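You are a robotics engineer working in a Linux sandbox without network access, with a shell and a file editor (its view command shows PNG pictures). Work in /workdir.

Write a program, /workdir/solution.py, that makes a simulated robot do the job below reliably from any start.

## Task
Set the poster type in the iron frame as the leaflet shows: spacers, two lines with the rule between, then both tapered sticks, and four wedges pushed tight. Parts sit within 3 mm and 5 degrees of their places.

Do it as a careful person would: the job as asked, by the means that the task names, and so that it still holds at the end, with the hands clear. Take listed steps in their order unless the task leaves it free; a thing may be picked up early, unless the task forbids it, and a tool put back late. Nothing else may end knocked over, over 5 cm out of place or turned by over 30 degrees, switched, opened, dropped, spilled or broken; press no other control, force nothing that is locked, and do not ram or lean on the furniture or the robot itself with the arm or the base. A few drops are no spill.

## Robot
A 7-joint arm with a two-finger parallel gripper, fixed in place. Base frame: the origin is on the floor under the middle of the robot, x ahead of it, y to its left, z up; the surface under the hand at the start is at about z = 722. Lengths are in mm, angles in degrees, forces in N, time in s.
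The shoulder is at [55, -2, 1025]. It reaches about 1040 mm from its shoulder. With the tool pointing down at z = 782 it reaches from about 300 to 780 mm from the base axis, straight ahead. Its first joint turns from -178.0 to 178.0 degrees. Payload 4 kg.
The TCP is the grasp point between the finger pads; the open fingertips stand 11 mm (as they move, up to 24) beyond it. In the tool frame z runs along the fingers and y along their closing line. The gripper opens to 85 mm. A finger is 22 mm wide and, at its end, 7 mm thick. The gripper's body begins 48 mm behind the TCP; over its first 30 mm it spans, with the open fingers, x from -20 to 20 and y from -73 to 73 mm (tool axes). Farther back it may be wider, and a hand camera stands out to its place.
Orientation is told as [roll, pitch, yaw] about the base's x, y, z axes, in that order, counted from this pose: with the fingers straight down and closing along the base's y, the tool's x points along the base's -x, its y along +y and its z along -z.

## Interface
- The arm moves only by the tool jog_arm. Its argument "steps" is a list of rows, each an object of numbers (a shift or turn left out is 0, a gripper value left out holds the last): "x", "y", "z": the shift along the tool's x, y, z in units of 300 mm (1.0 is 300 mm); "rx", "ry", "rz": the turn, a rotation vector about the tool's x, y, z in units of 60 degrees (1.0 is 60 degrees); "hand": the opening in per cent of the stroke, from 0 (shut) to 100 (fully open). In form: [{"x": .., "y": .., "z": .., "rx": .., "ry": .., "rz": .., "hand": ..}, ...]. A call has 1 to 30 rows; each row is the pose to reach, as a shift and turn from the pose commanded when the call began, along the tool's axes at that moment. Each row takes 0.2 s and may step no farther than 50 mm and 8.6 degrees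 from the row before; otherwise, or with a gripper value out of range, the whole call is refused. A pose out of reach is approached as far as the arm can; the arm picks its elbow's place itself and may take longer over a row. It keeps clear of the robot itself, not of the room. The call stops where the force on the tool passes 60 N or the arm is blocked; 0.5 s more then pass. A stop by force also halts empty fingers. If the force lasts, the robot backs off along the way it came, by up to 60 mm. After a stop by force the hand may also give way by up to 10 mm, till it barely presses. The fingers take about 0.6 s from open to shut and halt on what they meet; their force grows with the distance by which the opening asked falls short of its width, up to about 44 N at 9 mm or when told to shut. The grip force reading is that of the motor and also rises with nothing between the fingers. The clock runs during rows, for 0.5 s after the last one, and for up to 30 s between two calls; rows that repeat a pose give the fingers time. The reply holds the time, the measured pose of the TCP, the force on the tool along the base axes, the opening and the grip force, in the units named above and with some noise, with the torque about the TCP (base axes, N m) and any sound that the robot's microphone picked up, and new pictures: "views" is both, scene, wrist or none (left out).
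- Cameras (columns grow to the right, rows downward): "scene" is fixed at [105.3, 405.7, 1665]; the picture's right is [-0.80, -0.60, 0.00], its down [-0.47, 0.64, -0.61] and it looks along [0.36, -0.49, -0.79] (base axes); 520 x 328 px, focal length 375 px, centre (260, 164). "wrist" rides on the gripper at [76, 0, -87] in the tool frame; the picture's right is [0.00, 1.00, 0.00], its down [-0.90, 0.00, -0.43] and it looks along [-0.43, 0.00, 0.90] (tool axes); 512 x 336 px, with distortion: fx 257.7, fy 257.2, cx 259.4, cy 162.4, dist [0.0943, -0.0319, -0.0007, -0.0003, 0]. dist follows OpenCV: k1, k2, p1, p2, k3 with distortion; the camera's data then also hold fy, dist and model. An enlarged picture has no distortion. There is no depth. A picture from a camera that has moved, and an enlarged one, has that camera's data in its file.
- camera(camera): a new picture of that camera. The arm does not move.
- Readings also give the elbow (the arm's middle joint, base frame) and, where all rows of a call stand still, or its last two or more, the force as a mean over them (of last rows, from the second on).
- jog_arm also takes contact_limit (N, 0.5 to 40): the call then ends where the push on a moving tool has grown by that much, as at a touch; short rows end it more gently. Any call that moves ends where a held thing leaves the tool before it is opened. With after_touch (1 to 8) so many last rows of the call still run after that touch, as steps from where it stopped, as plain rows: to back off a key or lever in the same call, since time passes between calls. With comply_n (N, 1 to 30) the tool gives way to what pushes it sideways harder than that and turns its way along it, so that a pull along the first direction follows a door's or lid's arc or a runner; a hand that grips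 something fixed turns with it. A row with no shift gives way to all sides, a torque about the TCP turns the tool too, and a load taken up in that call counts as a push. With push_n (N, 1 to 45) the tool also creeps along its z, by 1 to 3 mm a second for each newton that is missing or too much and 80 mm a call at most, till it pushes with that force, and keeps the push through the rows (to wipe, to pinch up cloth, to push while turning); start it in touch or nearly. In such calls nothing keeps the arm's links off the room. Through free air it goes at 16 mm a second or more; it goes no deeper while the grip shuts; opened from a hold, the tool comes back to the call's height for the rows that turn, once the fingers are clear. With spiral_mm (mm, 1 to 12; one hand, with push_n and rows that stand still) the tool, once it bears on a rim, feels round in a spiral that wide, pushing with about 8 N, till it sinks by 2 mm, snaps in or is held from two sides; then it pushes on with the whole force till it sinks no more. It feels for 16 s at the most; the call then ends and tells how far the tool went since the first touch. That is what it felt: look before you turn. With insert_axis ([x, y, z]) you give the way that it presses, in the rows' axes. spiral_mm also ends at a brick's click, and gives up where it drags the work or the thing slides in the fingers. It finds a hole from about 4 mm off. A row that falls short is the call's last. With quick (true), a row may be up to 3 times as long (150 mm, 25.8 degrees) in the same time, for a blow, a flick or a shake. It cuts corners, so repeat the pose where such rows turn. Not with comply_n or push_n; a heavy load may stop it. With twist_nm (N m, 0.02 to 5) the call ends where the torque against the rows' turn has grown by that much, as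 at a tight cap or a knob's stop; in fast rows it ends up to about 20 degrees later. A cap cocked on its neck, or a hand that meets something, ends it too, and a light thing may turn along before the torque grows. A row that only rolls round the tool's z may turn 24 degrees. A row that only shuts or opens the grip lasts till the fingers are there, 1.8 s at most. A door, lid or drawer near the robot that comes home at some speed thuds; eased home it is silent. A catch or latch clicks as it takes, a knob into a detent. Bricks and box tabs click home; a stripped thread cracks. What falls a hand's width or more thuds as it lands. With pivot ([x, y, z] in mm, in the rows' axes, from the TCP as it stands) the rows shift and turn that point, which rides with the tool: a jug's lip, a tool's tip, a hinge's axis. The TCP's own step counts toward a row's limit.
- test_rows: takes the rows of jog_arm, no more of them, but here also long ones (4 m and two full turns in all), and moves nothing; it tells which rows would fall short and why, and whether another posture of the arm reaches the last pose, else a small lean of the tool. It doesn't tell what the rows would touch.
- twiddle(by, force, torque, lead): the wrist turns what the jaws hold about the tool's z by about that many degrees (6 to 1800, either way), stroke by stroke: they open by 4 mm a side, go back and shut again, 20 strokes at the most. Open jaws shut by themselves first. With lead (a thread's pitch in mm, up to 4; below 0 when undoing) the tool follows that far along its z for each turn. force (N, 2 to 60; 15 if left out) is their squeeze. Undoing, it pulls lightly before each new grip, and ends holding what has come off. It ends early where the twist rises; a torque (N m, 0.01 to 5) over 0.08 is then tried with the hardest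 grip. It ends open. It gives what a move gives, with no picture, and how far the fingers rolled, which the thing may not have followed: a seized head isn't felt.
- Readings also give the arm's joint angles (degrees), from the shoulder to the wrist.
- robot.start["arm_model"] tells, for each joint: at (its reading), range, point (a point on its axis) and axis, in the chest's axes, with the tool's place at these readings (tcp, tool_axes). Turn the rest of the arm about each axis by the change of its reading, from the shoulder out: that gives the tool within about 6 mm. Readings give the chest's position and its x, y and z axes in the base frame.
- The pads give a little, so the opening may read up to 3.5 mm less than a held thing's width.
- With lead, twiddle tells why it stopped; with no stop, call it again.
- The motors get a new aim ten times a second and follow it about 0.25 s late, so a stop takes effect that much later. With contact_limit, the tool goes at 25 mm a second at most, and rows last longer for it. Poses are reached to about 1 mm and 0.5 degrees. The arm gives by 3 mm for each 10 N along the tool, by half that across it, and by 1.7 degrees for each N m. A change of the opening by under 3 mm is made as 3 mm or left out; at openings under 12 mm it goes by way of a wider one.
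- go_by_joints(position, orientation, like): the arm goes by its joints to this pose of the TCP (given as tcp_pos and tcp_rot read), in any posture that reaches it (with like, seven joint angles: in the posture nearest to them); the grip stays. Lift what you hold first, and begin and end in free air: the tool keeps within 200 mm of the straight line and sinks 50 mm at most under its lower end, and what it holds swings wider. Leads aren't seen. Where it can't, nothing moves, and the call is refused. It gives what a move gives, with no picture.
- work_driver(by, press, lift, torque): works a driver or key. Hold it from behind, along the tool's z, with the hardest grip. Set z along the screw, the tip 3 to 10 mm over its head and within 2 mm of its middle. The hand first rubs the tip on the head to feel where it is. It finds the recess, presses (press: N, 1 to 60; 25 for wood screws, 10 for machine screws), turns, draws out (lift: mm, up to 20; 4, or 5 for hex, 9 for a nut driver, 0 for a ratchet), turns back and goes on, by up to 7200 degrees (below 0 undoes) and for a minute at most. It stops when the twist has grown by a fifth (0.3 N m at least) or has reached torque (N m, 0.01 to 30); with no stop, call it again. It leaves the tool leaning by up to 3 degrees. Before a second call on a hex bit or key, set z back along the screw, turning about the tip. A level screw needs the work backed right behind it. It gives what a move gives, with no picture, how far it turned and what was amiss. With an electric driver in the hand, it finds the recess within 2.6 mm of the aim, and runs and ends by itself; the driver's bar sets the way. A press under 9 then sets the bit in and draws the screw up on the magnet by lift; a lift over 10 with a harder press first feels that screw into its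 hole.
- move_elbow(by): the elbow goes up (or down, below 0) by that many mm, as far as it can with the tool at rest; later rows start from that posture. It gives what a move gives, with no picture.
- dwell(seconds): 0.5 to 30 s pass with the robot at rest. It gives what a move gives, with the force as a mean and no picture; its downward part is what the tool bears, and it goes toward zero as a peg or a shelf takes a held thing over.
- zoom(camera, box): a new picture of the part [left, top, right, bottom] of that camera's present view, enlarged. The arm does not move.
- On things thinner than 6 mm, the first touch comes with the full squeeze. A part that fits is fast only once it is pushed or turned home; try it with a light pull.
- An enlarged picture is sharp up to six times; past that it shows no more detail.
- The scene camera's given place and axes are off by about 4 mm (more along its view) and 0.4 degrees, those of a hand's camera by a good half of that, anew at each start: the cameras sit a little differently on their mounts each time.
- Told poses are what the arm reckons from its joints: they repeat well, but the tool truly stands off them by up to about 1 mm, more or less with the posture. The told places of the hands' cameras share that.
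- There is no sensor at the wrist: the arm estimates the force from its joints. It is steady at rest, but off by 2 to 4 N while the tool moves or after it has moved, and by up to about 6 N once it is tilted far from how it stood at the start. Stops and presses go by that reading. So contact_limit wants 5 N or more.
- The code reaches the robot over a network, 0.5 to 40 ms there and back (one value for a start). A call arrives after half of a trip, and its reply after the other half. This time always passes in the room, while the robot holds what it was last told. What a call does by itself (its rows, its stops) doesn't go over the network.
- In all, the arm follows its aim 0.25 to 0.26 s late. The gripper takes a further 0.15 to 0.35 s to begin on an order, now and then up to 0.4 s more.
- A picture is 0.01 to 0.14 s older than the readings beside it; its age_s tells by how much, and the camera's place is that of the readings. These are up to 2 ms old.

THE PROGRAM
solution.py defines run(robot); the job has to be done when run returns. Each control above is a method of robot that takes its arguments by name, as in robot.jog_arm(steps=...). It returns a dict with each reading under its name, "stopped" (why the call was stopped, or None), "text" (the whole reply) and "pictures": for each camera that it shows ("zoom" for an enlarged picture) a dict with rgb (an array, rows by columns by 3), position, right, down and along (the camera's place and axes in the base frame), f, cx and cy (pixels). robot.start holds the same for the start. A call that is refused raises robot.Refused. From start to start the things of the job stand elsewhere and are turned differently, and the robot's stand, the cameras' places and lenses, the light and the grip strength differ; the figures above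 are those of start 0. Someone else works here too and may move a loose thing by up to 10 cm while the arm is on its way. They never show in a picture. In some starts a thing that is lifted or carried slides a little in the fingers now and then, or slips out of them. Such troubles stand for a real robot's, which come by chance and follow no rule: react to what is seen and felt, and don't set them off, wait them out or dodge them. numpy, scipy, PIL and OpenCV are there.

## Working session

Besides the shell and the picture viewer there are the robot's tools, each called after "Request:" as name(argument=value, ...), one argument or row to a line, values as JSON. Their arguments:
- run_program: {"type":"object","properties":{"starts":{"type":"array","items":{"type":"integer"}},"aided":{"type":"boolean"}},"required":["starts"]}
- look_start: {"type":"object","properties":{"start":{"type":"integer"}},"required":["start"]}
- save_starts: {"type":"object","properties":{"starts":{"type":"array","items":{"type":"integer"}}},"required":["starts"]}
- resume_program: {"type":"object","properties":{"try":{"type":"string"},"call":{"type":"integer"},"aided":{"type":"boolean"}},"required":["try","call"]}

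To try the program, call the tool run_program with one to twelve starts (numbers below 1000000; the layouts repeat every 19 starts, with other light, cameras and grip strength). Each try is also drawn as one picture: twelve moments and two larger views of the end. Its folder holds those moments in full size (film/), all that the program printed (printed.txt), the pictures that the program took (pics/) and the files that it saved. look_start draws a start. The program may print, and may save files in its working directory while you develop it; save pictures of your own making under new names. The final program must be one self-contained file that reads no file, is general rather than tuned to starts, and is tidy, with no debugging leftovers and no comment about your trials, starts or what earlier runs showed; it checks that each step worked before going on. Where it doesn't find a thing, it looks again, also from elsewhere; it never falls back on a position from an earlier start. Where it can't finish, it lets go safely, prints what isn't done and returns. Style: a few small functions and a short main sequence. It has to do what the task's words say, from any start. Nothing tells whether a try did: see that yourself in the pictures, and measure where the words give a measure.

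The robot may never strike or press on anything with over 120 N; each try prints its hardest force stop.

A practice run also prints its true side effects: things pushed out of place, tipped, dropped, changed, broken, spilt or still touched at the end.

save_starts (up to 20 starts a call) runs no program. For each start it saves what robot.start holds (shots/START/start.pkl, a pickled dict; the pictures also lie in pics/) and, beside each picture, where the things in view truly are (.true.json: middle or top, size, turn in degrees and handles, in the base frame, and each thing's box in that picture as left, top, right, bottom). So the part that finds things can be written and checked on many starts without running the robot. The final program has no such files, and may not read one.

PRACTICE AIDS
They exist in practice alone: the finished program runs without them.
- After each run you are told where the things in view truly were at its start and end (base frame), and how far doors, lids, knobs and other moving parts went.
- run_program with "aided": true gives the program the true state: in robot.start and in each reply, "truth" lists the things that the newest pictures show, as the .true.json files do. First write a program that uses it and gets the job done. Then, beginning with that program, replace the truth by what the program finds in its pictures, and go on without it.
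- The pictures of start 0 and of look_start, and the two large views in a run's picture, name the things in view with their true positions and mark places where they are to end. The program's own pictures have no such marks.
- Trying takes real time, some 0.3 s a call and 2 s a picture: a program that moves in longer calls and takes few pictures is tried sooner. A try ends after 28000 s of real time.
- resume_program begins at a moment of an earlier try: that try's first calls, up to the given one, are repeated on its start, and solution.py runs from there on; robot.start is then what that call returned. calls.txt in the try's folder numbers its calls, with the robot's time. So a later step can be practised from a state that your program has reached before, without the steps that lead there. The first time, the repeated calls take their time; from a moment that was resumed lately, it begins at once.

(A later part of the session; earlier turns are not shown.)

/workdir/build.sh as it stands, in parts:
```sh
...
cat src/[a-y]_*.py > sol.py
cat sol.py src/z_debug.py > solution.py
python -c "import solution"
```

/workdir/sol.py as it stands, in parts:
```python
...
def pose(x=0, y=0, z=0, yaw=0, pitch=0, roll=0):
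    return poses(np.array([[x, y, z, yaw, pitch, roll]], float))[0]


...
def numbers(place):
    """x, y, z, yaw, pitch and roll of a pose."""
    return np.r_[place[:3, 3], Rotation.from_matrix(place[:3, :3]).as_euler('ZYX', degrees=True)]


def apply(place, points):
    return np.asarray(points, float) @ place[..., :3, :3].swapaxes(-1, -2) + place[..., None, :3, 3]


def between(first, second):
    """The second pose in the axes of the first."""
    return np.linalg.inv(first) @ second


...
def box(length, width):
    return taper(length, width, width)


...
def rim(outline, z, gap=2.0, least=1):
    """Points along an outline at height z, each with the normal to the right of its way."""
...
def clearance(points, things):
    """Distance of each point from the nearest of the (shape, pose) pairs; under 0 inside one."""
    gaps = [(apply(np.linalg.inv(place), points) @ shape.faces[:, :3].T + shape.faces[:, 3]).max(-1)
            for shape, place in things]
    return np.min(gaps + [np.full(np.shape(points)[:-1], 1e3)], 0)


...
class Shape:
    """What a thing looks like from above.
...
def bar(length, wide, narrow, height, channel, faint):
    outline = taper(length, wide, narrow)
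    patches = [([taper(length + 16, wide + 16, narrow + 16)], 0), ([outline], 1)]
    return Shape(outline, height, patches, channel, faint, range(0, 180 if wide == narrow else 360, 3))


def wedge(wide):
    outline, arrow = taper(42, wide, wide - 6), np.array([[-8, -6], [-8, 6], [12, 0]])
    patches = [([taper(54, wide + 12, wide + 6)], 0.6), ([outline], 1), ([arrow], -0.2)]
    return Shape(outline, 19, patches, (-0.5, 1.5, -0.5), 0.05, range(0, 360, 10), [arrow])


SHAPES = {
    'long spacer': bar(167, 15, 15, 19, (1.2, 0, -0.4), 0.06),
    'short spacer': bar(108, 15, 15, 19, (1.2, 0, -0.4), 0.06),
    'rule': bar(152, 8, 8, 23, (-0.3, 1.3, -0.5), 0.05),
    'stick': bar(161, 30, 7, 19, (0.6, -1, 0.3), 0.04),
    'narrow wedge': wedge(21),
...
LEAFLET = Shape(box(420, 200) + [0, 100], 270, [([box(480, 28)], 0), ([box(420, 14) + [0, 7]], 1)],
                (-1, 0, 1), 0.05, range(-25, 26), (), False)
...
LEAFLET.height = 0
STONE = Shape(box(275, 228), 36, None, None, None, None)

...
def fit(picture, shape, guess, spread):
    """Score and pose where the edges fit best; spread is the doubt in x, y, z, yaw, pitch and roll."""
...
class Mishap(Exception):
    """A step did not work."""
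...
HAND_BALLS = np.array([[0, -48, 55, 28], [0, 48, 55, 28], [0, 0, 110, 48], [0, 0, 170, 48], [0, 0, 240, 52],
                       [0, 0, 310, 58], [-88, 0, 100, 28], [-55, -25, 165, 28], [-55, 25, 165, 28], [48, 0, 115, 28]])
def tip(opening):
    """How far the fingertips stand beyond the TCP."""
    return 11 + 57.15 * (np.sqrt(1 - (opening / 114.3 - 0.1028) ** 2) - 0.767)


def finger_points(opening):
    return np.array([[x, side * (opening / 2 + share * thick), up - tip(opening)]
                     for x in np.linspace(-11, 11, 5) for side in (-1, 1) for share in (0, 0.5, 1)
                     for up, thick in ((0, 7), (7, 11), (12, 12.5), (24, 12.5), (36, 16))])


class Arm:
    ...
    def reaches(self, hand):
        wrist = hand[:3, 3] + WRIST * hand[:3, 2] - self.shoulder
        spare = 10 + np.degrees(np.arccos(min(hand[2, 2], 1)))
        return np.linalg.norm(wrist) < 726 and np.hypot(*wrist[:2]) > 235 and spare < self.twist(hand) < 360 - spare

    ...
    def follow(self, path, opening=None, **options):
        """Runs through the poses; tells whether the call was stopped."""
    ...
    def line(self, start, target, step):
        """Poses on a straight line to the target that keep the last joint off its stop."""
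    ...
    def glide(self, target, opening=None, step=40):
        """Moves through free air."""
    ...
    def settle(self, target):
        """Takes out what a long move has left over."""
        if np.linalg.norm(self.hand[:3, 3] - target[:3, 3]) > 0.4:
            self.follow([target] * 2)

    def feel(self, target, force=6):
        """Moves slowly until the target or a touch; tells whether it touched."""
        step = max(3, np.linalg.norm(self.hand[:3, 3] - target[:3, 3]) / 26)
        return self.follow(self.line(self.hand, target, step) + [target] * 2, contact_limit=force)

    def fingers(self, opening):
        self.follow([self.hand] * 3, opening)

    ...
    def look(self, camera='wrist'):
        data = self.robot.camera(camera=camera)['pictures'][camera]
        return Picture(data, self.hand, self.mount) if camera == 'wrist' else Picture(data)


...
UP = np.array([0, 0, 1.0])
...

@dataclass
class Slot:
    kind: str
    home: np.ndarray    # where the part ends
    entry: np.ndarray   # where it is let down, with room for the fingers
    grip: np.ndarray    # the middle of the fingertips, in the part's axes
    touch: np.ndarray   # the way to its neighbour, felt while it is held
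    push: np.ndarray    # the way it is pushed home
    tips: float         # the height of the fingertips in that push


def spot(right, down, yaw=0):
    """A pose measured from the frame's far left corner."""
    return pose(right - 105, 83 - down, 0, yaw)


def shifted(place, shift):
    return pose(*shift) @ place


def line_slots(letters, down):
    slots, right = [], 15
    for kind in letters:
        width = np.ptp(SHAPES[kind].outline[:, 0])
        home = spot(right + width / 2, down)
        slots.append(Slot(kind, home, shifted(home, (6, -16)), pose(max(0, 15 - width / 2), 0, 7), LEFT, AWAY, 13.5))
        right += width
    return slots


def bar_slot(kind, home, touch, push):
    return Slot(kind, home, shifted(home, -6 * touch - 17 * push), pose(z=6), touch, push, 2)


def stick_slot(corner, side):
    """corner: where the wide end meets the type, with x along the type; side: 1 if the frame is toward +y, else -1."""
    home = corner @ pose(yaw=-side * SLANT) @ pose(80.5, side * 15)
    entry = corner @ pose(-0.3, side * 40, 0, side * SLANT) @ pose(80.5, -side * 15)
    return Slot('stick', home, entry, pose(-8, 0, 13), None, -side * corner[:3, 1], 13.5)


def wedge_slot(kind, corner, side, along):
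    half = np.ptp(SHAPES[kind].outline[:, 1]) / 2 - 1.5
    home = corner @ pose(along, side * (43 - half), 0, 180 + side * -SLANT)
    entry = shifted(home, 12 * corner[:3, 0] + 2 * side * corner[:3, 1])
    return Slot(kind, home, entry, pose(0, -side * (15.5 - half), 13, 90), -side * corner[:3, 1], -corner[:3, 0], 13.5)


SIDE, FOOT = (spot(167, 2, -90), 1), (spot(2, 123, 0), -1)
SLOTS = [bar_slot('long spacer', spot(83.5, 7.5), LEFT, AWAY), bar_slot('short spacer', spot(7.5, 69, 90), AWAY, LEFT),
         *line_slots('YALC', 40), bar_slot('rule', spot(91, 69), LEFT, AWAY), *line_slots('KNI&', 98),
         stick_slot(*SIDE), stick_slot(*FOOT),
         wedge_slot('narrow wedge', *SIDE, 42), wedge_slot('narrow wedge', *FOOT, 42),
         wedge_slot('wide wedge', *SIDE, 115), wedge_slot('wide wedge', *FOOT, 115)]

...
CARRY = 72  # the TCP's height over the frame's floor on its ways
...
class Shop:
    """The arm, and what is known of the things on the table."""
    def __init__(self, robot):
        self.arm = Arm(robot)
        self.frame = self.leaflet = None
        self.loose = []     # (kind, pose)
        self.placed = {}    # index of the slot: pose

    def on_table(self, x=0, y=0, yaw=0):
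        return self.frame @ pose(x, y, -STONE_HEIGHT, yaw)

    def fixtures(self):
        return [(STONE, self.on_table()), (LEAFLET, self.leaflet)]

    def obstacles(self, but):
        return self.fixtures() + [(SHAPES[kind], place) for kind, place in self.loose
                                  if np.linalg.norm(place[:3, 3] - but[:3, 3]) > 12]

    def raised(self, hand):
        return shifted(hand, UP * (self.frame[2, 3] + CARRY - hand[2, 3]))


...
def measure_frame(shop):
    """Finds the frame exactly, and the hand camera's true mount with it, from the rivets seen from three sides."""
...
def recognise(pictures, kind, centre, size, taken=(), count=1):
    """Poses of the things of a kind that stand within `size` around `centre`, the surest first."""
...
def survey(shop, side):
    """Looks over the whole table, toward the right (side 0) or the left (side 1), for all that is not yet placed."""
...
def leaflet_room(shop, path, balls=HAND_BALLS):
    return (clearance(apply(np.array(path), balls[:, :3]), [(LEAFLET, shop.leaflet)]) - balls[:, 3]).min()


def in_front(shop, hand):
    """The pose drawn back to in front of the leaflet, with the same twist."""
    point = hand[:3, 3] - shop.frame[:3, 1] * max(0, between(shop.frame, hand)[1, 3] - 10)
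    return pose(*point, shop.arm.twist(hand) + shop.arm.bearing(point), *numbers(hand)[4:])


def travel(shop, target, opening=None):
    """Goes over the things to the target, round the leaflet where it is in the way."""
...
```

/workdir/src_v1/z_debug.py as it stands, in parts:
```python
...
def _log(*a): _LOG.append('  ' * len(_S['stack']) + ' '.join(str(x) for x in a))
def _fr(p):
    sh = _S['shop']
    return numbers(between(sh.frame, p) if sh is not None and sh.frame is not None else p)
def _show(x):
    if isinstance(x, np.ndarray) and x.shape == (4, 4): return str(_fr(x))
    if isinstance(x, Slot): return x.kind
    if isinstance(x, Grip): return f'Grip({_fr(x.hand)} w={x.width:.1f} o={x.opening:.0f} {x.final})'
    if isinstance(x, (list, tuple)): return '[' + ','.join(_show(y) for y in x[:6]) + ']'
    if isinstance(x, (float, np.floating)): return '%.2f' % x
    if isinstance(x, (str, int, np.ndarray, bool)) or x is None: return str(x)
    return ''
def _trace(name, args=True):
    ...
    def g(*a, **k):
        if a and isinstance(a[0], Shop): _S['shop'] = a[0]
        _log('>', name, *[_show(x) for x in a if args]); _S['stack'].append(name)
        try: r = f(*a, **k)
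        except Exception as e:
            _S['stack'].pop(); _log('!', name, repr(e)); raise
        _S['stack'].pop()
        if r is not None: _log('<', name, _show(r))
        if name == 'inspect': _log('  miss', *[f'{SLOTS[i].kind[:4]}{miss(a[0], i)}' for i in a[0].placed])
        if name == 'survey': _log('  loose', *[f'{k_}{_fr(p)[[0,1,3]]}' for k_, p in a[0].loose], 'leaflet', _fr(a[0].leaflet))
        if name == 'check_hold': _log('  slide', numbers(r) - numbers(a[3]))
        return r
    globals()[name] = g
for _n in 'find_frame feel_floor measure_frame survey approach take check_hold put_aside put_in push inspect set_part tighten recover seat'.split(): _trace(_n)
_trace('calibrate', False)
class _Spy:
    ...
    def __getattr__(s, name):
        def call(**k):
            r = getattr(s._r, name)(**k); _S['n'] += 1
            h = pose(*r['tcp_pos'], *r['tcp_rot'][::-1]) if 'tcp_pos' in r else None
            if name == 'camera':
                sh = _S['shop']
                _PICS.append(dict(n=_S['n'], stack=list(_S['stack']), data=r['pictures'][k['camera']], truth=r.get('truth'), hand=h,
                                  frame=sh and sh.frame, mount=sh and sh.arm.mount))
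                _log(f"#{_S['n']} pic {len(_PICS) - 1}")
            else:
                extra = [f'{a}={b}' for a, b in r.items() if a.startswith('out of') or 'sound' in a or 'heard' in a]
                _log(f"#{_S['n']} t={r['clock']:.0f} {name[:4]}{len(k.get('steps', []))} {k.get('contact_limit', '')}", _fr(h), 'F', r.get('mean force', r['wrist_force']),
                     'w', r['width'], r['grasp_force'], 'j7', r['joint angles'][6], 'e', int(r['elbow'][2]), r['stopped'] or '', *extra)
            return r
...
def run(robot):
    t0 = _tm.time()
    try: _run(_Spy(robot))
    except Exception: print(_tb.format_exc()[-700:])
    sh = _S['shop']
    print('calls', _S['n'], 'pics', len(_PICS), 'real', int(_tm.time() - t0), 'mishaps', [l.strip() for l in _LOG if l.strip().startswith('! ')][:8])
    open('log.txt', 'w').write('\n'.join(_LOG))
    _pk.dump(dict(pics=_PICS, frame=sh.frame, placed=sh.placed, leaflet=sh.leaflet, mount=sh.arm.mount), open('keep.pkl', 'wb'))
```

View /workdir/v/a.png

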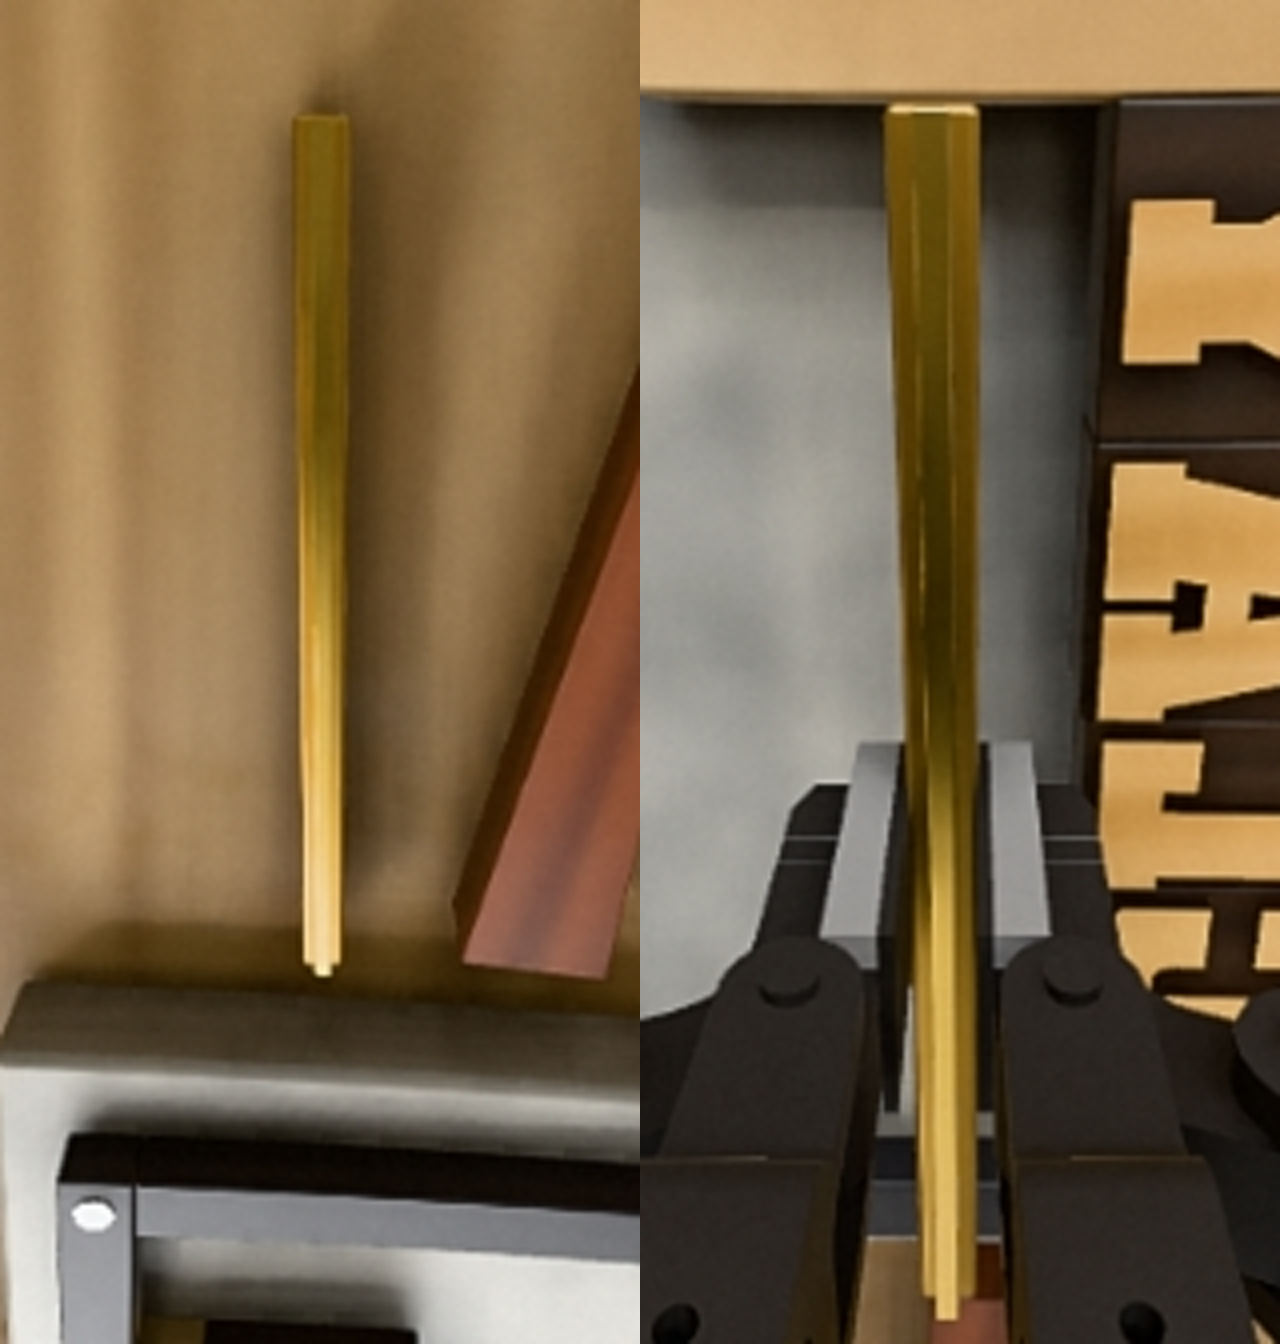

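```bash
cd /workdir && python - <<'E'
def sub(path, old, new, count=1):
    s=open(path).read(); assert old in s, (path, old); open(path,'w').write(s.replace(old,new,count))
sub('src/c_shapes.py',"bar(152, 8, 8, 23,","bar(152, 8, 8, 21,")
sub('src/c_shapes.py',"STONE = Shape(box(275, 228), 36, None, None, None, None)","""STONE = Shape(box(275, 228), 24, None, None, None, None)
WALLS = [Shape(outline, 12, None, None, None, None)
         for side in (-1, 1) for outline in (box(242, 16) + [0, 91 * side], box(16, 198) + [113 * side, 0])]
STRIPS = ('long spacer', 'short spacer', 'rule')""")
sub('src/f_plan.py',"corner @ pose(-0.3, side * 40","corner @ pose(0.3, side * 40")
sub('src/f_plan.py',"*SIDE, 42), wedge_slot('narrow wedge', *FOOT, 42)","*SIDE, 42.5), wedge_slot('narrow wedge', *FOOT, 42.5)")
sub('src/f_plan.py',"*SIDE, 115), wedge_slot('wide wedge', *FOOT, 115)]","*SIDE, 116), wedge_slot('wide wedge', *FOOT, 116)]\nLOCKS = [(*SIDE, 11, 13, 15), (*FOOT, 12, 14, 16)]  # corner, side and the slots of its stick, narrow and wide wedge")
sub('src/f_plan.py',"12 * corner[:3, 0] + 2 * side","11 * corner[:3, 0] + 2 * side")
s=open('src/g_job.py').read()
head=s[:s.index('@dataclass\nclass Grip')]
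head=head.replace('''        self.placed = {}    # index of the slot: pose
''','''        self.placed = {}    # index of the slot: pose
        self.load = None    # the grip in which a part is held
''').replace('''        return [(STONE, self.on_table()), (LEAFLET, self.leaflet)]

    def obstacles(self, but):
        return self.fixtures() + [(SHAPES[kind], place) for kind, place in self.loose
                                  if np.linalg.norm(place[:3, 3] - but[:3, 3]) > 12]
''','''        return ([(STONE, self.on_table()), (LEAFLET, self.leaflet)] + [(wall, self.frame) for wall in WALLS]
                + [(SHAPES[SLOTS[index].kind], place) for index, place in self.placed.items()])

    def obstacles(self, but):
        return self.fixtures() + [(SHAPES[kind], place) for kind, place in self.loose
                                  if np.linalg.norm(place[:3, 3] - but[:3, 3]) > 12]
''')
open('src/g_job.py','w').write(head+'''@dataclass
class Grip:
    hand: np.ndarray
    held: np.ndarray  # the part's pose in the hand
    width: float
    opening: float
    final: bool       # the part can go from this grip into its slot


def width_at(shape, grip):
    """The width of a part between fingers that stand at `grip`."""
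    if abs(grip[0, 0]) < 0.5:
        return np.ptp(shape.outline[:, 0])
    return 2 * np.interp(grip[0, 3] - 11, *shape.outline[[3, 2]].T)


def hover(shop, hand):
    return hand @ pose(z=(shop.frame[2, 3] + CARRY - hand[2, 3]) / hand[2, 2])


def flips(kind):
    return (0, 180) if kind in STRIPS + ('I',) else (0,)


def grip_choices(shop, slot):
    """(cost, fingertips' pose in the part's axes, final) for the ways to take a part; the cheapest first."""
    shape, choices = SHAPES[slot.kind], []
    for flip, turn in itertools.product(flips(slot.kind), (0, 180)):
        twist = shop.arm.twist(shop.frame @ slot.entry @ slot.grip @ pose(yaw=turn))
        if 12 < twist < 348:
            choices.append((abs(twist - 180) / 60, pose(yaw=flip) @ slot.grip @ pose(yaw=turn), True))
    long = np.ptp(shape.outline) > 60
    for x, yaw in itertools.product((0, -30, 30) if long else (0,), range(0, 360, 180 if long else 90)):
        choices.append((26 + abs(x) / 4, pose(x, 0, 13.5, yaw), False))
        for pitch in range(-50, 51, 5):
            low = 4 + 11 * abs(np.sin(np.radians(pitch)))
            choices.append((20 + abs(pitch) / 3 + abs(x) / 4, pose(x, 0, low, yaw, pitch), False))
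    return sorted(choices, key=lambda choice: choice[0])


def choose_grip(shop, slot, place):
    """The cost and the best grip for a part that stands at `place`."""
    arm, obstacles, best = shop.arm, shop.obstacles(but=place), (np.inf, None)
    for cost, tips, final in grip_choices(shop, slot):
        width = width_at(SHAPES[slot.kind], tips)
        hand = place @ tips @ pose(z=tip(width))
        above = hover(shop, hand)
        if cost > best[0] or not all(map(arm.reaches, (hand, above, shop.raised(hand)))):
            continue
        ways = [hand, above] + arm.line(shop.raised(hand), in_front(shop, shop.raised(hand)), 20)
        room = min(leaflet_room(shop, ways), (apply(hand, HAND_BALLS[:, :3])[:, 2] - HAND_BALLS[:, 3]).min() - place[2, 3] - 20)
        for spare in (14, 7):
            gap = clearance(apply(hand, finger_points(width + spare)), obstacles).min()
            total = cost + abs(arm.twist(hand) - 180) / 60 + (spare < 10) * 3 + 12 * max(0, 3 - gap) + 4 * max(0, 12 - room)
            if total < best[0] and gap > -4 and room > -5:
                best = total, Grip(hand, between(hand, place), width, width + spare, final)
    return best


def approach(shop, slot):
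    """Goes over a part for the slot and measures it from close by; gives the grip for it."""
    plans = [(*choose_grip(shop, slot, place), index) for index, (kind, place) in enumerate(shop.loose) if kind == slot.kind]
    _, grip, index = min(plans, key=lambda plan: plan[0], default=(0, None, 0))
    for _ in range(3):
        if grip is None:
            break
        above = hover(shop, grip.hand)
        travel(shop, above, 85)
        found = recognise([shop.arm.look()], slot.kind, shop.loose[index][1], (50, 50))
        if not found:
            break
        shop.loose[index] = slot.kind, found[0]
        grip = choose_grip(shop, slot, found[0])[1]
        if grip and np.abs(numbers(between(above, hover(shop, grip.hand)))).max() < 12:
            del shop.loose[index]
            return grip
    raise Mishap('it was not found where it can be taken')


def take(shop, slot):
    """Lifts a part for the slot."""
    arm, grip = shop.arm, approach(shop, slot)
    arm.arrive(grip.hand @ pose(z=24 / grip.hand[2, 2]), grip.opening)
    if arm.feel(grip.hand):
        raise Mishap('a finger met something')
    arm.fingers(0)
    if not -5 < arm.width - grip.width < 2:
        arm.fingers(grip.opening)
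        raise Mishap('the grip missed')
    grip.held[[0, 2], 3] += between(arm.hand, grip.hand)[[0, 2], 3]
    shop.load = grip
    arm.glide(shop.raised(arm.hand), step=20)


def holds(shop):
    return shop.load is not None and shop.arm.width > shop.load.width - 5


def check_hold(shop, kind):
    """Measures whether and how far the part has slid in the fingers."""
    arm, held = shop.arm, shop.load.held
    if not holds(shop):
        raise Mishap('it slipped out')
    picture, axes = arm.look(), abs(held[:3, :3])
    still = fit(picture, SHAPES[kind], arm.hand @ held, (0.7, 0.7, 0.7, 0.7))
    slid = fit(picture, SHAPES[kind], arm.hand @ held, (*(6, 1, 5) @ axes, 1.5, *6 * axes[1, 1::-1]))
    if slid[0] > still[0] + 0.06:
        shop.load.held = between(arm.hand, slid[1])
    return still[0], slid[0], numbers(between(arm.hand, slid[1])) - numbers(held)


def let_go(shop, spare):
    arm = shop.arm
    arm.fingers(shop.load.width + spare)
    shop.load = None
    arm.glide(shop.raised(arm.hand), step=20)


def free_spots(shop, slot):
    """Poses on the table where the part that is held can be set down and taken again for its slot."""
    arm, grip, options = shop.arm, shop.load, []
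    obstacles = shop.obstacles(but=arm.hand)
    body = np.r_[np.array(rim(SHAPES[slot.kind].outline, 10, 10))[:, :3],
                 apply(np.linalg.inv(grip.held), finger_points(grip.width + 12))]
    for x, y, yaw in itertools.product(range(-460, 461, 30), range(-190, 91, 30), range(0, 360, 30)):
        place = shop.on_table(x, y, yaw)
        hand = place @ np.linalg.inv(grip.held)
        if arm.reaches(hand) and arm.reaches(shop.raised(hand)):
            gap = clearance(apply(place, body), obstacles).min()
            way = np.linalg.norm(hand[:2, 3] - arm.hand[:2, 3])
            options.append((way / 20 + abs(arm.twist(hand) - 180) / 20 - min(gap, 35), place))
    for _, place in sorted(options, key=lambda option: option[0]):
        cost, regrip = choose_grip(shop, slot, place)
        if cost < 9 and np.linalg.norm(regrip.hand[:2, 3] - arm.shoulder[:2]) < 660:
            yield place


def put_aside(shop, slot):
    """Sets the part down on a free spot nearby."""
    arm, tried = shop.arm, []
    for place in free_spots(shop, slot):
        if any(np.linalg.norm(place[:3, 3] - other[:3, 3]) < 100 for other in tried):
            continue
        hand = place @ np.linalg.inv(shop.load.held)
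        travel(shop, shop.raised(hand))
        arm.glide(shifted(hand, 30 * UP))
        if not arm.feel(shifted(hand, -0.5 * UP)) or arm.hand[2, 3] < hand[2, 3] + 13:
            shop.loose.append((slot.kind, place))
            return let_go(shop, 12)
        tried.append(place)
        arm.glide(shop.raised(hand), step=20)
    raise Mishap('there was no free spot to set it down')


# ---------------------------------------------------------------- setting parts

def level(place):
    return pose(*numbers(place)[:4])


def let_down(shop, slot):
    """Lowers the part at its entry till it hangs just over the floor, or over the frame's wall if it is a wedge."""
    arm, grip, entry = shop.arm, shop.load, shop.frame @ slot.entry
    grip.held = min((grip.held @ pose(yaw=flip) for flip in flips(slot.kind)), key=lambda held: (
        np.linalg.norm(np.linalg.inv(held)[:2, 3] - slot.grip[:2, 3]) > 3, abs(arm.twist(entry @ np.linalg.inv(held)) - 180)))
    travel(shop, shop.raised(level(entry @ np.linalg.inv(grip.held))))
    check_hold(shop, slot.kind)
    height = 14.5 if 'wedge' in slot.kind else 2.5
    for nudge in (0, 2, -2, 4, -4):
        hand = level(entry @ np.linalg.inv(grip.held)) @ pose(nudge)
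        arm.arrive(shifted(hand, 28 * UP))
        if not arm.feel(shifted(hand, height * UP)):
            return hand[2, 3]
        if arm.hand[2, 3] < hand[2, 3] + 9:
            arm.glide(shifted(arm.hand, 2.5 * UP))
            return hand[2, 3]
    raise Mishap('it met something on its way down')


def put_in(shop, slot):
    """Sets the part into the frame beside its neighbour; gives its pose there."""
    arm, axes = shop.arm, shop.frame[:3, :3]
    floor = let_down(shop, slot)
    if slot.touch is not None:
        arm.feel(shifted(arm.hand, 14 * axes @ slot.touch))
    if arm.feel(shifted(arm.hand, (floor - 0.5 - arm.hand[2, 3]) * UP)) and arm.hand[2, 3] > floor + 9:
        raise Mishap('it did not reach the floor')
    if 'wedge' in slot.kind:
        missing = (shop.frame @ slot.home - arm.hand @ shop.load.held)[:3, 3] @ axes @ slot.push
        arm.feel(shifted(arm.hand, (missing - 1) * axes @ slot.push))
    if not holds(shop):
        raise Mishap('it slipped out')
    place = level(arm.hand @ shop.load.held)
    place[2, 3] = shop.frame[2, 3]
    let_go(shop, 4.5)
    return place


def rear(kind, place, ahead):
    """How far behind its middle a part meets the shut fingers."""
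    points = np.array(rim(SHAPES[kind].outline, 0, 1))[:, :3] @ place[:3, :3].T
    return -(points @ ahead)[abs(points @ np.cross(UP, ahead)) < 7].min()


def front(arm, ahead):
    """Where the edge of the shut fingertips stands along the way ahead."""
    return apply(arm.hand, [[0, 0, 3 - tip(0)]])[0] @ ahead + 11


def get_behind(shop, index, ahead):
    arm, slot, place = shop.arm, SLOTS[index], shop.placed[index]
    point = place[:3, 3] - (rear(slot.kind, place, ahead) + 13.5) * ahead + (slot.tips + tip(0)) * UP
    start = min((pose(*point, np.degrees(np.arctan2(ahead[1], ahead[0])) + turn) for turn in (0, 180)),
                key=lambda hand: abs(arm.twist(hand) - 180))
    travel(shop, shop.raised(start), 0)
    arm.arrive(shifted(start, (26 - slot.tips) * UP))
    if arm.feel(start):
        raise Mishap('the fingers found no room behind it')


def withdraw(shop, shift):
    shop.arm.follow([shifted(shop.arm.hand, shift)] * 2)
    shop.arm.glide(shop.raised(shop.arm.hand), step=20)


def push(shop, index, way):
    """Pushes a part with the edge of the shut fingers till it is stopped, and notes where that was."""
    arm, kind = shop.arm, SLOTS[index].kind
    ahead, home = shop.frame[:3, :3] @ way, shop.frame @ SLOTS[index].home
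    goal = home[:3, 3] @ ahead - rear(kind, home, ahead)
    get_behind(shop, index, ahead)
    arm.feel(shifted(arm.hand, (goal - front(arm, ahead) + 14) * ahead))
    offset = (shop.placed[index] - home)[:3, 3]
    shop.placed[index] = shifted(home, offset + (front(arm, ahead) - goal - offset @ ahead) * ahead)
    withdraw(shop, -2.5 * ahead)


def inspect(shop, view=pose(0, 15, 170, 270), indices=None):
    """Measures the parts in the frame anew; strips only along their length, as they are felt across it."""
    travel(shop, shop.frame @ view, 85)
    picture, scores = shop.arm.look(), []
    for index in indices or list(shop.placed):
        kind = SLOTS[index].kind
        score, shop.placed[index] = fit(picture, SHAPES[kind], shop.placed[index], (3,) if kind in STRIPS else (3, 3, 0, 3))
        scores.append(score)
    return np.array(scores) * 100


def miss(shop, index):
    """The shift from a part to its place, in the frame's axes."""
    return (SLOTS[index].home - between(shop.frame, shop.placed[index]))[:3, 3]


def seat(shop, index):
    """Pushes a part home till it is seen to be there."""
    slot = SLOTS[index]
    ways = [way for way in (slot.push, slot.touch) if way is not None]
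    for _ in range(4):
        way = max(ways, key=lambda way: miss(shop, index) @ way)
        if miss(shop, index) @ way < 1.5:
            return
        push(shop, index, way)
        inspect(shop)
    raise Mishap('it does not go home')


def set_part(shop, index):
    slot = SLOTS[index]
    if index not in shop.placed:
        take(shop, slot)
        if not shop.load.final:
            put_aside(shop, slot)
            take(shop, slot)
        shop.placed[index] = put_in(shop, slot)
    if 'wedge' in slot.kind:
        inspect(shop)
    else:
        seat(shop, index)


# ---------------------------------------------------------------- locking up

def pinch(shop, corner, side):
    """Pushes the narrow wedge tight with one finger while the other keeps the stick from sliding along with it."""
    arm, first, last = shop.arm, 3.4, 62.4
    hand = min((shop.frame @ corner @ pose((first + last) / 2, side * 34.3, 13.2 + tip(last - first), turn) for turn in (90, 270)),
               key=lambda hand: abs(arm.twist(hand) - 180))
    travel(shop, shop.raised(hand), last - first + 16)
    arm.arrive(shifted(hand, 12 * UP))
    if arm.feel(hand):
        raise Mishap('the fingers found no room at the wedge')
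    arm.settle(hand)
    arm.fingers(last - first)
    arm.fingers(last - first + 8)
    arm.glide(shop.raised(hand), step=20)


def drive(shop, index):
    """Pushes a wedge on, a little harder each time, till it is as far in as its place allows."""
    arm, slot, lead = shop.arm, SLOTS[index], 0
    ahead, home = shop.frame[:3, :3] @ slot.push, shop.frame @ slot.home
    goal = home[:3, 3] @ ahead - rear(slot.kind, home, ahead) + 2
    get_behind(shop, index, ahead)
    while front(arm, ahead) < goal - 0.2 and -np.dot(arm.reply['wrist_force'], ahead) < 28 and lead < 40:
        step = min(goal - front(arm, ahead) + 0.4, 3)
        arm.follow([shifted(arm.hand, step * ahead)] * 2)
        lead += step
    withdraw(shop, -lead * ahead)


def tighten(shop):
    for corner, side, *parts in LOCKS:
        pinch(shop, corner, side)
        inspect(shop, corner @ pose(65, side * 25, 110), parts)
    for corner, side, *parts in LOCKS:
        drive(shop, parts[2])
        inspect(shop, corner @ pose(65, side * 25, 110), parts)
    inspect(shop)


# ---------------------------------------------------------------- the job

def recover(shop, slot, attempt):
    """Frees the hand after a mishap and looks again for what is still to be set."""
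    shop.arm.glide(shop.raised(shop.arm.hand), step=20)
    if holds(shop):
        put_aside(shop, slot)
    shop.load = None
    inspect(shop)
    survey(shop, (attempt + 1) % 2)


def run(robot):
    shop = Shop(robot)
    measure_frame(shop)
    survey(shop, 0)
    for index, slot in enumerate(SLOTS):
        for attempt in range(3):
            try:
                set_part(shop, index)
                break
            except Mishap as mishap:
                print(f'{slot.kind}: {mishap}')
                recover(shop, slot, attempt)
        else:
            return
    tighten(shop)
''')
sub('src/e_arm.py','''    def feel(''','''    def arrive(self, target, opening=None):
        self.glide(target, opening)
        self.settle(target)

    def feel(''')
z=open('src/z_debug.py').read()
z=z.replace("f'Grip({_fr(x.hand)} w=","f'Grip({_fr(x.hand)} held={numbers(x.held)} w=")
z=z.replace("        if name == 'check_hold': _log('  slide', numbers(r) - numbers(a[3]))\n","        if name == 'push': _log('  felt', miss(a[0], a[1])[:2])\n")
z=z.replace("f'{SLOTS[i].kind[:4]}{miss(a[0], i)}'","f'{SLOTS[i].kind[:4]}{np.r_[-miss(a[0], i)[:2], numbers(between(a[0].frame @ SLOTS[i].home, a[0].placed[i]))[3]]}'")
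z=z.replace("tighten recover seat'","tighten recover seat pinch drive'")
z=z.replace("truth=r.get('truth'), hand=h,","truth=r.get('truth'), hand=_S.get('h'), load=sh and sh.load and sh.load.held.copy(), placed=sh and dict(sh.placed),")
z=z.replace("            else:\n                extra","            else:\n                _S['h'] = h\n                extra")
z=z.replace("'j7', r['joint angles'][6]","'j3', r['joint angles'][2], 'j7', r['joint angles'][6]")
z=z.replace("r['stopped'] or ''","(r['stopped'] or '').replace('the force on the tool changed by as much as was asked', 'TOUCH@').split('@')[0]")
z=z.replace("placed=sh.placed, leaflet","placed=sh.placed, loose=sh.loose, leaflet")
z=z.replace(", 'mishaps', [l.strip() for l in _LOG if l.strip().startswith('! ')][:8])",")")
z=z.replace("                                  frame=sh and sh.frame, mount","                                  loose=sh and list(sh.loose), leaflet=sh and sh.leaflet, frame=sh and sh.frame, mount")
open('src/z_debug.py','w').write(z)
E
./build.sh && python -m pyflakes sol.py 2>/dev/null; grep -n "load=" src/z_debug.py | cut -c1-200
```

```text
44:                _PICS.append(dict(n=_S['n'], stack=list(_S['stack']), data=r['pictures'][k['camera']], truth=r.get('truth'), hand=_S.get('h'), load=sh and sh.load and sh.load.held.copy(), placed=sh
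```

Request:
run_program(
  starts=[38,41,52,54],
  aided=true,
)

```text
start 38: the program ran to its end; ended at 918 s after 530 calls; force stops 0; side effects: forme stick is still touched; picture: runs/013_start38/film.png
truly, at the start (base frame, mm): long spacer middle [644.0, -394.0, 731.0], turned -95.0 degrees; short spacer middle [367.0, -129.0, 731.0], turned 92.0 degrees; letter c block middle [555.0, 174.0, 734.0], turned -90.0 degrees; letter l block middle [296.0, -255.0, 734.0], turned -16.0 degrees; letter a block middle [392.0, 121.0, 734.0], turned -137.0 degrees; letter y block middle [497.0, 58.0, 734.0], turned 147.0 degrees; ampersand block middle [747.0, 206.0, 734.0], turned -106.0 degrees; letter i block middle [286.0, 132.0, 734.0], turned 136.0 degrees; letter n block middle [573.0, 324.0, 734.0], turned 29.0 degrees; letter k block middle [786.0, 46.0, 734.0], turned 40.0 degrees; brass rule middle [572.0, -455.0, 734.0], turned -89.0 degrees; tapered stick middle [519.0, -433.0, 731.0], turned -100.0 degrees; tapered stick middle [447.0, -395.0, 731.0], turned 98.0 degrees; wide wedge middle [321.0, -327.0, 731.0], turned -9.0 degrees; wide wedge middle [361.0, -389.0, 731.0], turned -22.0 degrees; narrow wedge middle [361.0, -456.0, 731.0], turned -13.0 degrees
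truly, at the end (base frame, mm): long spacer middle [588.0, -132.0, 756.0], turned -90.0 degrees; short spacer middle [526.0, -56.0, 756.0], turned 180.0 degrees; letter c block middle [555.0, -196.0, 758.0], turned -90.0 degrees; letter l block middle [555.0, -162.0, 758.0], turned -90.0 degrees; letter a block middle [555.0, -125.0, 758.0], turned -90.0 degrees; letter y block middle [555.0, -83.0, 758.0], turned -90.0 degrees; ampersand block middle [497.0, -191.0, 758.0], turned -90.0 degrees; letter i block middle [497.0, -156.0, 758.0], turned 90.0 degrees; letter n block middle [497.0, -122.0, 758.0], turned -90.0 degrees; letter k block middle [497.0, -81.0, 758.0], turned -90.0 degrees; brass rule middle [526.0, -139.0, 758.0], turned -90.0 degrees; tapered stick middle [463.0, -133.0, 756.0], turned -86.0 degrees; tapered stick middle [512.0, -225.0, 755.0], turned 176.0 degrees; wide wedge middle [479.0, -244.0, 756.0], turned -4.0 degrees; wide wedge middle [444.0, -169.0, 756.0], turned 94.0 degrees; narrow wedge middle [438.0, -92.0, 756.0], turned 94.0 degrees
rule: it was not found where it can be taken
K: it was not found where it can be taken
K: it was not found where it can be taken
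File "solution.py", line 1010, in run
    try: _run(_Spy(robot))
         ~~~~^^^^^^^^^^^^^
  File "solution.py", line 953, in run
    tighten(shop)
    ~~~~~~~^^^^^^
  File "solution.py", line 977, in g
    try: r = f(*a, **k)
             ~^^^^^^^^^
  File "solution.py", line 922, in tighten
    drive(shop, parts[2])
    ~~~~~^^^^^^^^^^^^^^^^
  File "solution.py", line 977, in g
    try: r = f(*a, **k)
             ~^^^^^^^^^
  File "solution.py", line 909, in drive
    get_behind(shop, index, ahead)
    ~~~~~~~~~~^^^^^^^^^^^^^^^^^^^^
  File "solution.py", line 824, in get_behind
    raise Mishap('the fingers found no room behind it')
<run_path>.Mishap: the fingers found no room behind it

calls 530 pics 97 real 1090

start 41: the program ran to its end; ended at 850 s after 495 calls; force stops 0; side effects: none; picture: runs/013_start41/film.png
truly, at the start (base frame, mm): long spacer middle [645.0, 269.0, 731.0], turned -45.0 degrees; short spacer middle [103.0, 483.0, 731.0], turned -50.0 degrees; letter c block middle [130.0, 787.0, 734.0], turned 34.0 degrees; letter l block middle [-2.0, 530.0, 734.0], turned -33.0 degrees; letter a block middle [183.0, 338.0, 734.0], turned 146.0 degrees; letter y block middle [257.0, 838.0, 734.0], turned -76.0 degrees; ampersand block middle [146.0, 567.0, 734.0], turned 161.0 degrees; letter i block middle [283.0, 649.0, 734.0], turned 40.0 degrees; letter n block middle [304.0, 214.0, 734.0], turned 79.0 degrees; letter k block middle [179.0, 663.0, 734.0], turned 92.0 degrees; brass rule middle [601.0, 264.0, 734.0], turned -39.0 degrees; tapered stick middle [583.0, 209.0, 731.0], turned -43.0 degrees; tapered stick middle [557.0, 149.0, 731.0], turned 138.0 degrees; wide wedge middle [401.0, 120.0, 731.0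], turned -137.0 degrees; wide wedge middle [437.0, 72.0, 731.0], turned 34.0 degrees; narrow wedge middle [503.0, 59.0, 731.0], turned 65.0 degrees
truly, at the end (base frame, mm): long spacer middle [438.0, 464.0, 756.0], turned 135.0 degrees; short spacer middle [340.0, 474.0, 756.0], turned -135.0 degrees; letter c block middle [460.0, 396.0, 758.0], turned -45.0 degrees; letter l block middle [436.0, 420.0, 758.0], turned -45.0 degrees; letter a block middle [410.0, 446.0, 758.0], turned -45.0 degrees; letter y block middle [380.0, 475.0, 758.0], turned -45.0 degrees; ampersand block middle [415.0, 359.0, 758.0], turned -45.0 degrees; letter i block middle [391.0, 383.0, 758.0], turned 135.0 degrees; letter n block middle [367.0, 407.0, 758.0], turned -45.0 degrees; letter k block middle [338.0, 436.0, 758.0], turned -45.0 degrees; brass rule middle [399.0, 415.0, 758.0], turned 135.0 degrees; tapered stick middle [349.0, 376.0, 756.0], turned -41.0 degrees; tapered stick middle [451.0, 346.0, 755.0], turned -139.0 degrees; wide wedge middle [359.0, 339.0, 756.0], turned 139.0 degrees; wide wedge middle [441.0, 309.0, 756.0], turned 41.0 degrees; narrow wedge middle [495.0, 355.0, 756.0], turned 41.0 degrees
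calls 495 pics 76 real 1037

start 52: the program ran to its end; ended at 870 s after 515 calls; force stops 0; side effects: none; picture: runs/013_start52/film.png
truly, at the start (base frame, mm): long spacer middle [767.0, 248.0, 731.0], turned -39.0 degrees; short spacer middle [250.0, 501.0, 731.0], turned -44.0 degrees; letter c block middle [117.0, 675.0, 734.0], turned -91.0 degrees; letter l block middle [376.0, 174.0, 734.0], turned -128.0 degrees; letter a block middle [403.0, 538.0, 734.0], turned 128.0 degrees; letter y block middle [355.0, 704.0, 734.0], turned -30.0 degrees; ampersand block middle [195.0, 612.0, 734.0], turned -142.0 degrees; letter i block middle [306.0, 804.0, 734.0], turned -19.0 degrees; letter n block middle [291.0, 291.0, 734.0], turned -68.0 degrees; letter k block middle [173.0, 420.0, 734.0], turned -137.0 degrees; brass rule middle [727.0, 220.0, 734.0], turned -35.0 degrees; tapered stick middle [693.0, 174.0, 731.0], turned -49.0 degrees; tapered stick middle [653.0, 107.0, 731.0], turned 141.0 degrees; wide wedge middle [515.0, 116.0, 731.0], turned 55.0 degrees; wide wedge middle [554.0, 69.0, 731.0], turned 56.0 degrees; narrow wedge middle [553.0, -10.0, 731.0], turned 55.0 degrees
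truly, at the end (base frame, mm): long spacer middle [544.0, 429.0, 756.0], turned -45.0 degrees; short spacer middle [447.0, 439.0, 756.0], turned -135.0 degrees; letter c block middle [566.0, 360.0, 758.0], turned -45.0 degrees; letter l block middle [542.0, 385.0, 758.0], turned -45.0 degrees; letter a block middle [516.0, 411.0, 758.0], turned -45.0 degrees; letter y block middle [486.0, 440.0, 758.0], turned -45.0 degrees; ampersand block middle [521.0, 323.0, 758.0], turned -45.0 degrees; letter i block middle [497.0, 348.0, 758.0], turned -45.0 degrees; letter n block middle [473.0, 372.0, 758.0], turned -45.0 degrees; letter k block middle [444.0, 401.0, 758.0], turned -45.0 degrees; brass rule middle [506.0, 380.0, 758.0], turned -45.0 degrees; tapered stick middle [455.0, 341.0, 756.0], turned -41.0 degrees; tapered stick middle [556.0, 309.0, 756.0], turned -139.0 degrees; wide wedge middle [465.0, 304.0, 756.0], turned 139.0 degrees; wide wedge middle [546.0, 272.0, 756.0], turned 41.0 degrees; narrow wedge middle [601.0, 320.0, 756.0], turned 41.0 degrees
calls 515 pics 77 real 1041

start 54: the program ran to its end; ended at 302 s after 154 calls; force stops 0; side effects: none; picture: runs/013_start54/film.png
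truly, at the start (base frame, mm): long spacer middle [736.0, 281.0, 731.0], turned -52.0 degrees; short spacer middle [247.0, 337.0, 731.0], turned -81.0 degrees; letter c block middle [301.0, 634.0, 734.0], turned 138.0 degrees; letter l block middle [128.0, 590.0, 734.0], turned 98.0 degrees; letter a block middle [315.0, 522.0, 734.0], turned -84.0 degrees; letter y block middle [450.0, 757.0, 734.0], turned 61.0 degrees; ampersand block middle [322.0, 756.0, 734.0], turned 141.0 degrees; letter i block middle [212.0, 449.0, 734.0], turned -107.0 degrees; letter n block middle [30.0, 582.0, 734.0], turned -28.0 degrees; letter k block middle [196.0, 647.0, 734.0], turned -133.0 degrees; brass rule middle [702.0, 252.0, 734.0], turned -45.0 degrees; tapered stick middle [682.0, 197.0, 731.0], turned -34.0 degrees; tapered stick middle [612.0, 166.0, 731.0], turned 133.0 degrees; wide wedge middle [464.0, 145.0, 731.0], turned 2.0 degrees; wide wedge middle [524.0, 79.0, 731.0], turned 46.0 degrees; narrow wedge middle [585.0, 77.0, 731.0], turned 48.0 degrees
truly, at the end (base frame, mm): long spacer middle [508.0, 464.0, 756.0], turned 135.0 degrees; short spacer middle [411.0, 474.0, 756.0], turned -135.0 degrees; letter c block middle [301.0, 634.0, 734.0], turned 138.0 degrees; letter l block middle [128.0, 590.0, 734.0], turned 98.0 degrees; letter a block middle [315.0, 522.0, 734.0], turned -84.0 degrees; letter y block middle [450.0, 757.0, 734.0], turned 61.0 degrees; ampersand block middle [322.0, 756.0, 734.0], turned 141.0 degrees; letter i block middle [212.0, 449.0, 734.0], turned -107.0 degrees; letter n block middle [30.0, 582.0, 734.0], turned -28.0 degrees; letter k block middle [196.0, 647.0, 734.0], turned -133.0 degrees; brass rule middle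 [702.0, 252.0, 734.0], turned -45.0 degrees; tapered stick middle [682.0, 197.0, 731.0], turned -34.0 degrees; tapered stick middle [612.0, 166.0, 731.0], turned 133.0 degrees; wide wedge middle [464.0, 145.0, 731.0], turned 2.0 degrees; wide wedge middle [524.0, 79.0, 731.0], turned 46.0 degrees; narrow wedge middle [585.0, 77.0, 731.0], turned 48.0 degrees
Y: it was not found where it can be taken
Y: it was not found where it can be taken
Y: it was not found where it can be taken
calls 154 pics 49 real 409
```

```bash
cd /workdir && for s in 38 41 52 54; do echo == $s; grep -E "^\s*(< check_hold|! |felt)" runs/013_start$s/log.txt | sed -E 's/^\s+//' | cut -c1-90 | paste -sd' ' | sed 's/< check_hold/\n/g' ; done
```

```text
== 38

 [0.49,0.49,[  0.7  -0.1  -0.8 359.8  -0.2   0. ]] felt [-0.4  0.2] 
 [0.40,0.45,[-0.8 -0.4 -2.7  0.3  4.5  0. ]] felt [-0.1  0.3] 
 [0.66,0.66,[-0.4  0.   0.4 -0.3  0.3  0. ]] felt [-0.3 -0.2] 
 [0.70,0.70,[-0.7  0.   0.5 -0.2  0.5  0. ]] felt [-0.5  0.2] 
 [0.68,0.68,[ -0.   -0.    0.3 360.    0.    0. ]] felt [-0.   0.4] 
 [0.71,0.72,[ -0.5   0.1   0.6 359.9  -0.8   0. ]] felt [-0.7  0.1] ! approach Mishap('it was not found where it can be taken') ! take Mishap('it was not found where it can be taken') ! set_part Mishap('it was not found where it can be taken') 
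 [0.49,0.49,[ 0.4 -0.  -1.7  0.3  0.4  0. ]] felt [-0.5  0.4] ! approach Mishap('it was not found where it can be taken') ! take Mishap('it was not found where it can be taken') ! set_part Mishap('it was not found where it can be taken') ! approach Mishap('it was not found where it can be taken') ! take Mishap('it was not found where it can be taken') ! set_part Mishap('it was not found where it can be taken') 
 [0.65,0.65,[-0.   0.   0.1  0.2 -0.3  0. ]] felt [-0.5  0.1] 
 [0.64,0.65,[  -0.2    0.     0.5 -360.    -0.7    0. ]] felt [-0.5  0.1] 
 [0.56,0.57,[ -0.9  -0.    0.2 358.8  -1.9   0. ]] felt [-0.1  0.2] 
 [0.66,0.67,[-2.  -0.1  0.8 -0.2  1.7  0. ]] felt [-0.8 -0. ] 
 [0.51,0.51,[-0.8 -0.2  0.9  0.1  0.7 -0. ]] felt [-0.4  0.2] 
 [0.41,0.41,[-1.2 -0.3 -2.2  0.4  1.5  0. ]] felt [-0.5  0.5] 
 [0.57,0.57,[ 0.8  0.  -2.1 -0.3  0.  -0.9]] 
 [0.49,0.51,[ 0.8 -0.  -2.2 -0.5  0.  -3. ]] 
 [0.52,0.52,[ 1.5 -0.  -2.1 -0.2  0.  -0.5]] 
 [0.46,0.47,[ 1.6 -0.1 -1.6  0.   0.   1.9]] ! drive Mishap('the fingers found no room behind it') ! tighten Mishap('the fingers found no room behind it')
== 41

 [0.53,0.53,[-0.2  0.  -1.9 -0.1 -1.3  0. ]] felt [-0.4  0.2] 
 [0.48,0.57,[ 1.1 -0.6 -4.1  0.3  5.8  0. ]] felt [-0.2  0.3] 
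 [0.73,0.73,[ 0.4 -0.   0.2  0.2 -0.2  0. ]] felt [-0.1  0.2] 
 [0.70,0.70,[ 0.1 -0.1  0.5  0.1  0.3  0. ]] felt [-0.1  0.2] 
 [0.68,0.69,[-1.  -0.1  0.6  0.6  1.8  0. ]] felt [-0.2  0.4] 
 [0.69,0.70,[ -0.5  -0.    0.4 359.3  -1.1   0. ]] felt [-0.7  0.1] 
 [0.50,0.51,[-2.2  0.1 -1.5  0.2 -4.2 -0. ]] felt [-0.5  0.1] 
 [0.69,0.69,[ -0.5  -0.1   0.7 360.   -0.7   0. ]] felt [-0.2 -0.1] 
 [0.67,0.67,[ -0.6  -0.    0.3 359.7  -0.8   0. ]] felt [0.2 0.2] 
 [0.65,0.66,[-0.3 -0.   0.4 -0.6  0.6 -0. ]] felt [-0.1  0.1] 
 [0.72,0.72,[ 0.  -0.1  0.3  0.   0.1  0. ]] felt [-0.4  0.1] 
 [0.54,0.54,[-0.8 -0.1  1.   0.5  0.6  0. ]] felt [-0.  -0.2] 
 [0.39,0.42,[  1.1  -0.1   8.9 359.4  -9.1  -0. ]] felt [-0.1  0.2] 
 [0.66,0.66,[ 0.8 -0.1 -1.4  0.2  0.  -1.3]] 
 [0.52,0.54,[ 0.6 -0.2 -2.3 -0.4  0.  -2.9]] 
 [0.58,0.59,[ 0.9 -0.1 -2.   0.1  0.  -1.2]] 
 [0.46,0.48,[ 1.  -0.2 -2.2 -0.6  0.  -2.1]]
== 52

 [0.61,0.62,[  1.2  -0.2  -1.4 360.    0.6   0. ]] felt [-0.7  0.2] 
 [0.55,0.56,[  0.7  -0.2  -1.5 359.6   0.3   0. ]] felt [-0.  -0.2] 
 [0.82,0.82,[  0.3  -0.1  -0.5 359.8  -0.1   0. ]] felt [ 0. -0.] 
 [0.79,0.79,[  0.4  -0.1  -0.6 359.9  -0.1   0. ]] felt [-0.3  0. ] 
 [0.75,0.77,[-0.1 -0.1 -0.6  0.3  1.9 -0. ]] felt [ 0.2 -0. ] 
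 [0.80,0.80,[ 0.4 -0.2 -0.1 -0.8  0.4  0. ]] felt [0.1 0. ] 
 [0.59,0.61,[ -3.1  -0.  -11.  359.9  -4.1  -0. ]] felt [0.7 0.2] 
 [0.77,0.77,[ 0.  -0.1 -0.3 -0.3  1.1  0. ]] felt [-0.3 -0.2] 
 [0.78,0.78,[-0.1 -0.1 -0.9  0.3  0.7  0. ]] felt [-0.6 -0.2] 
 [0.66,0.68,[ -0.9  -0.1  -0.5 359.9  -3.    0. ]] felt [-0.4  0. ] 
 [0.78,0.79,[-0.1 -0.1 -0.   0.3  0.7  0. ]] felt [-0.4 -0. ] 
 [0.58,0.58,[-1.7 -0.1  0.5  0.5  0.4  0. ]] felt [-0.1  0.5] 
 [0.55,0.55,[  1.1   0.   -0.9 359.5   0.4   0. ]] felt [-0.6  0.1] 
 [0.66,0.68,[ 1.9  0.  -2.8  0.5  0.  -0.9]] 
 [0.60,0.63,[ 0.9 -0.1 -2.7  0.2  0.  -2.2]] 
 [0.64,0.68,[ 1.6  0.  -3.3  0.1  0.  -1.2]] 
 [0.50,0.54,[ 1.7 -0.  -3.4  0.1  0.  -2.5]]
== 54

 [0.59,0.61,[ 0.6  0.  -3.8 -0.2 -2.   0. ]] felt [0.3 0.2] 
 [0.55,0.60,[  0.4  -0.7  -5.4 359.9   7.    0. ]] felt [-0.1  0.2] ! approach Mishap('it was not found where it can be taken') ! take Mishap('it was not found where it can be taken') ! set_part Mishap('it was not found where it can be taken') ! approach Mishap('it was not found where it can be taken') ! take Mishap('it was not found where it can be taken') ! set_part Mishap('it was not found where it can be taken') ! approach Mishap('it was not found where it can be taken') ! take Mishap('it was not found where it can be taken') ! set_part Mishap('it was not found where it can be taken')
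```

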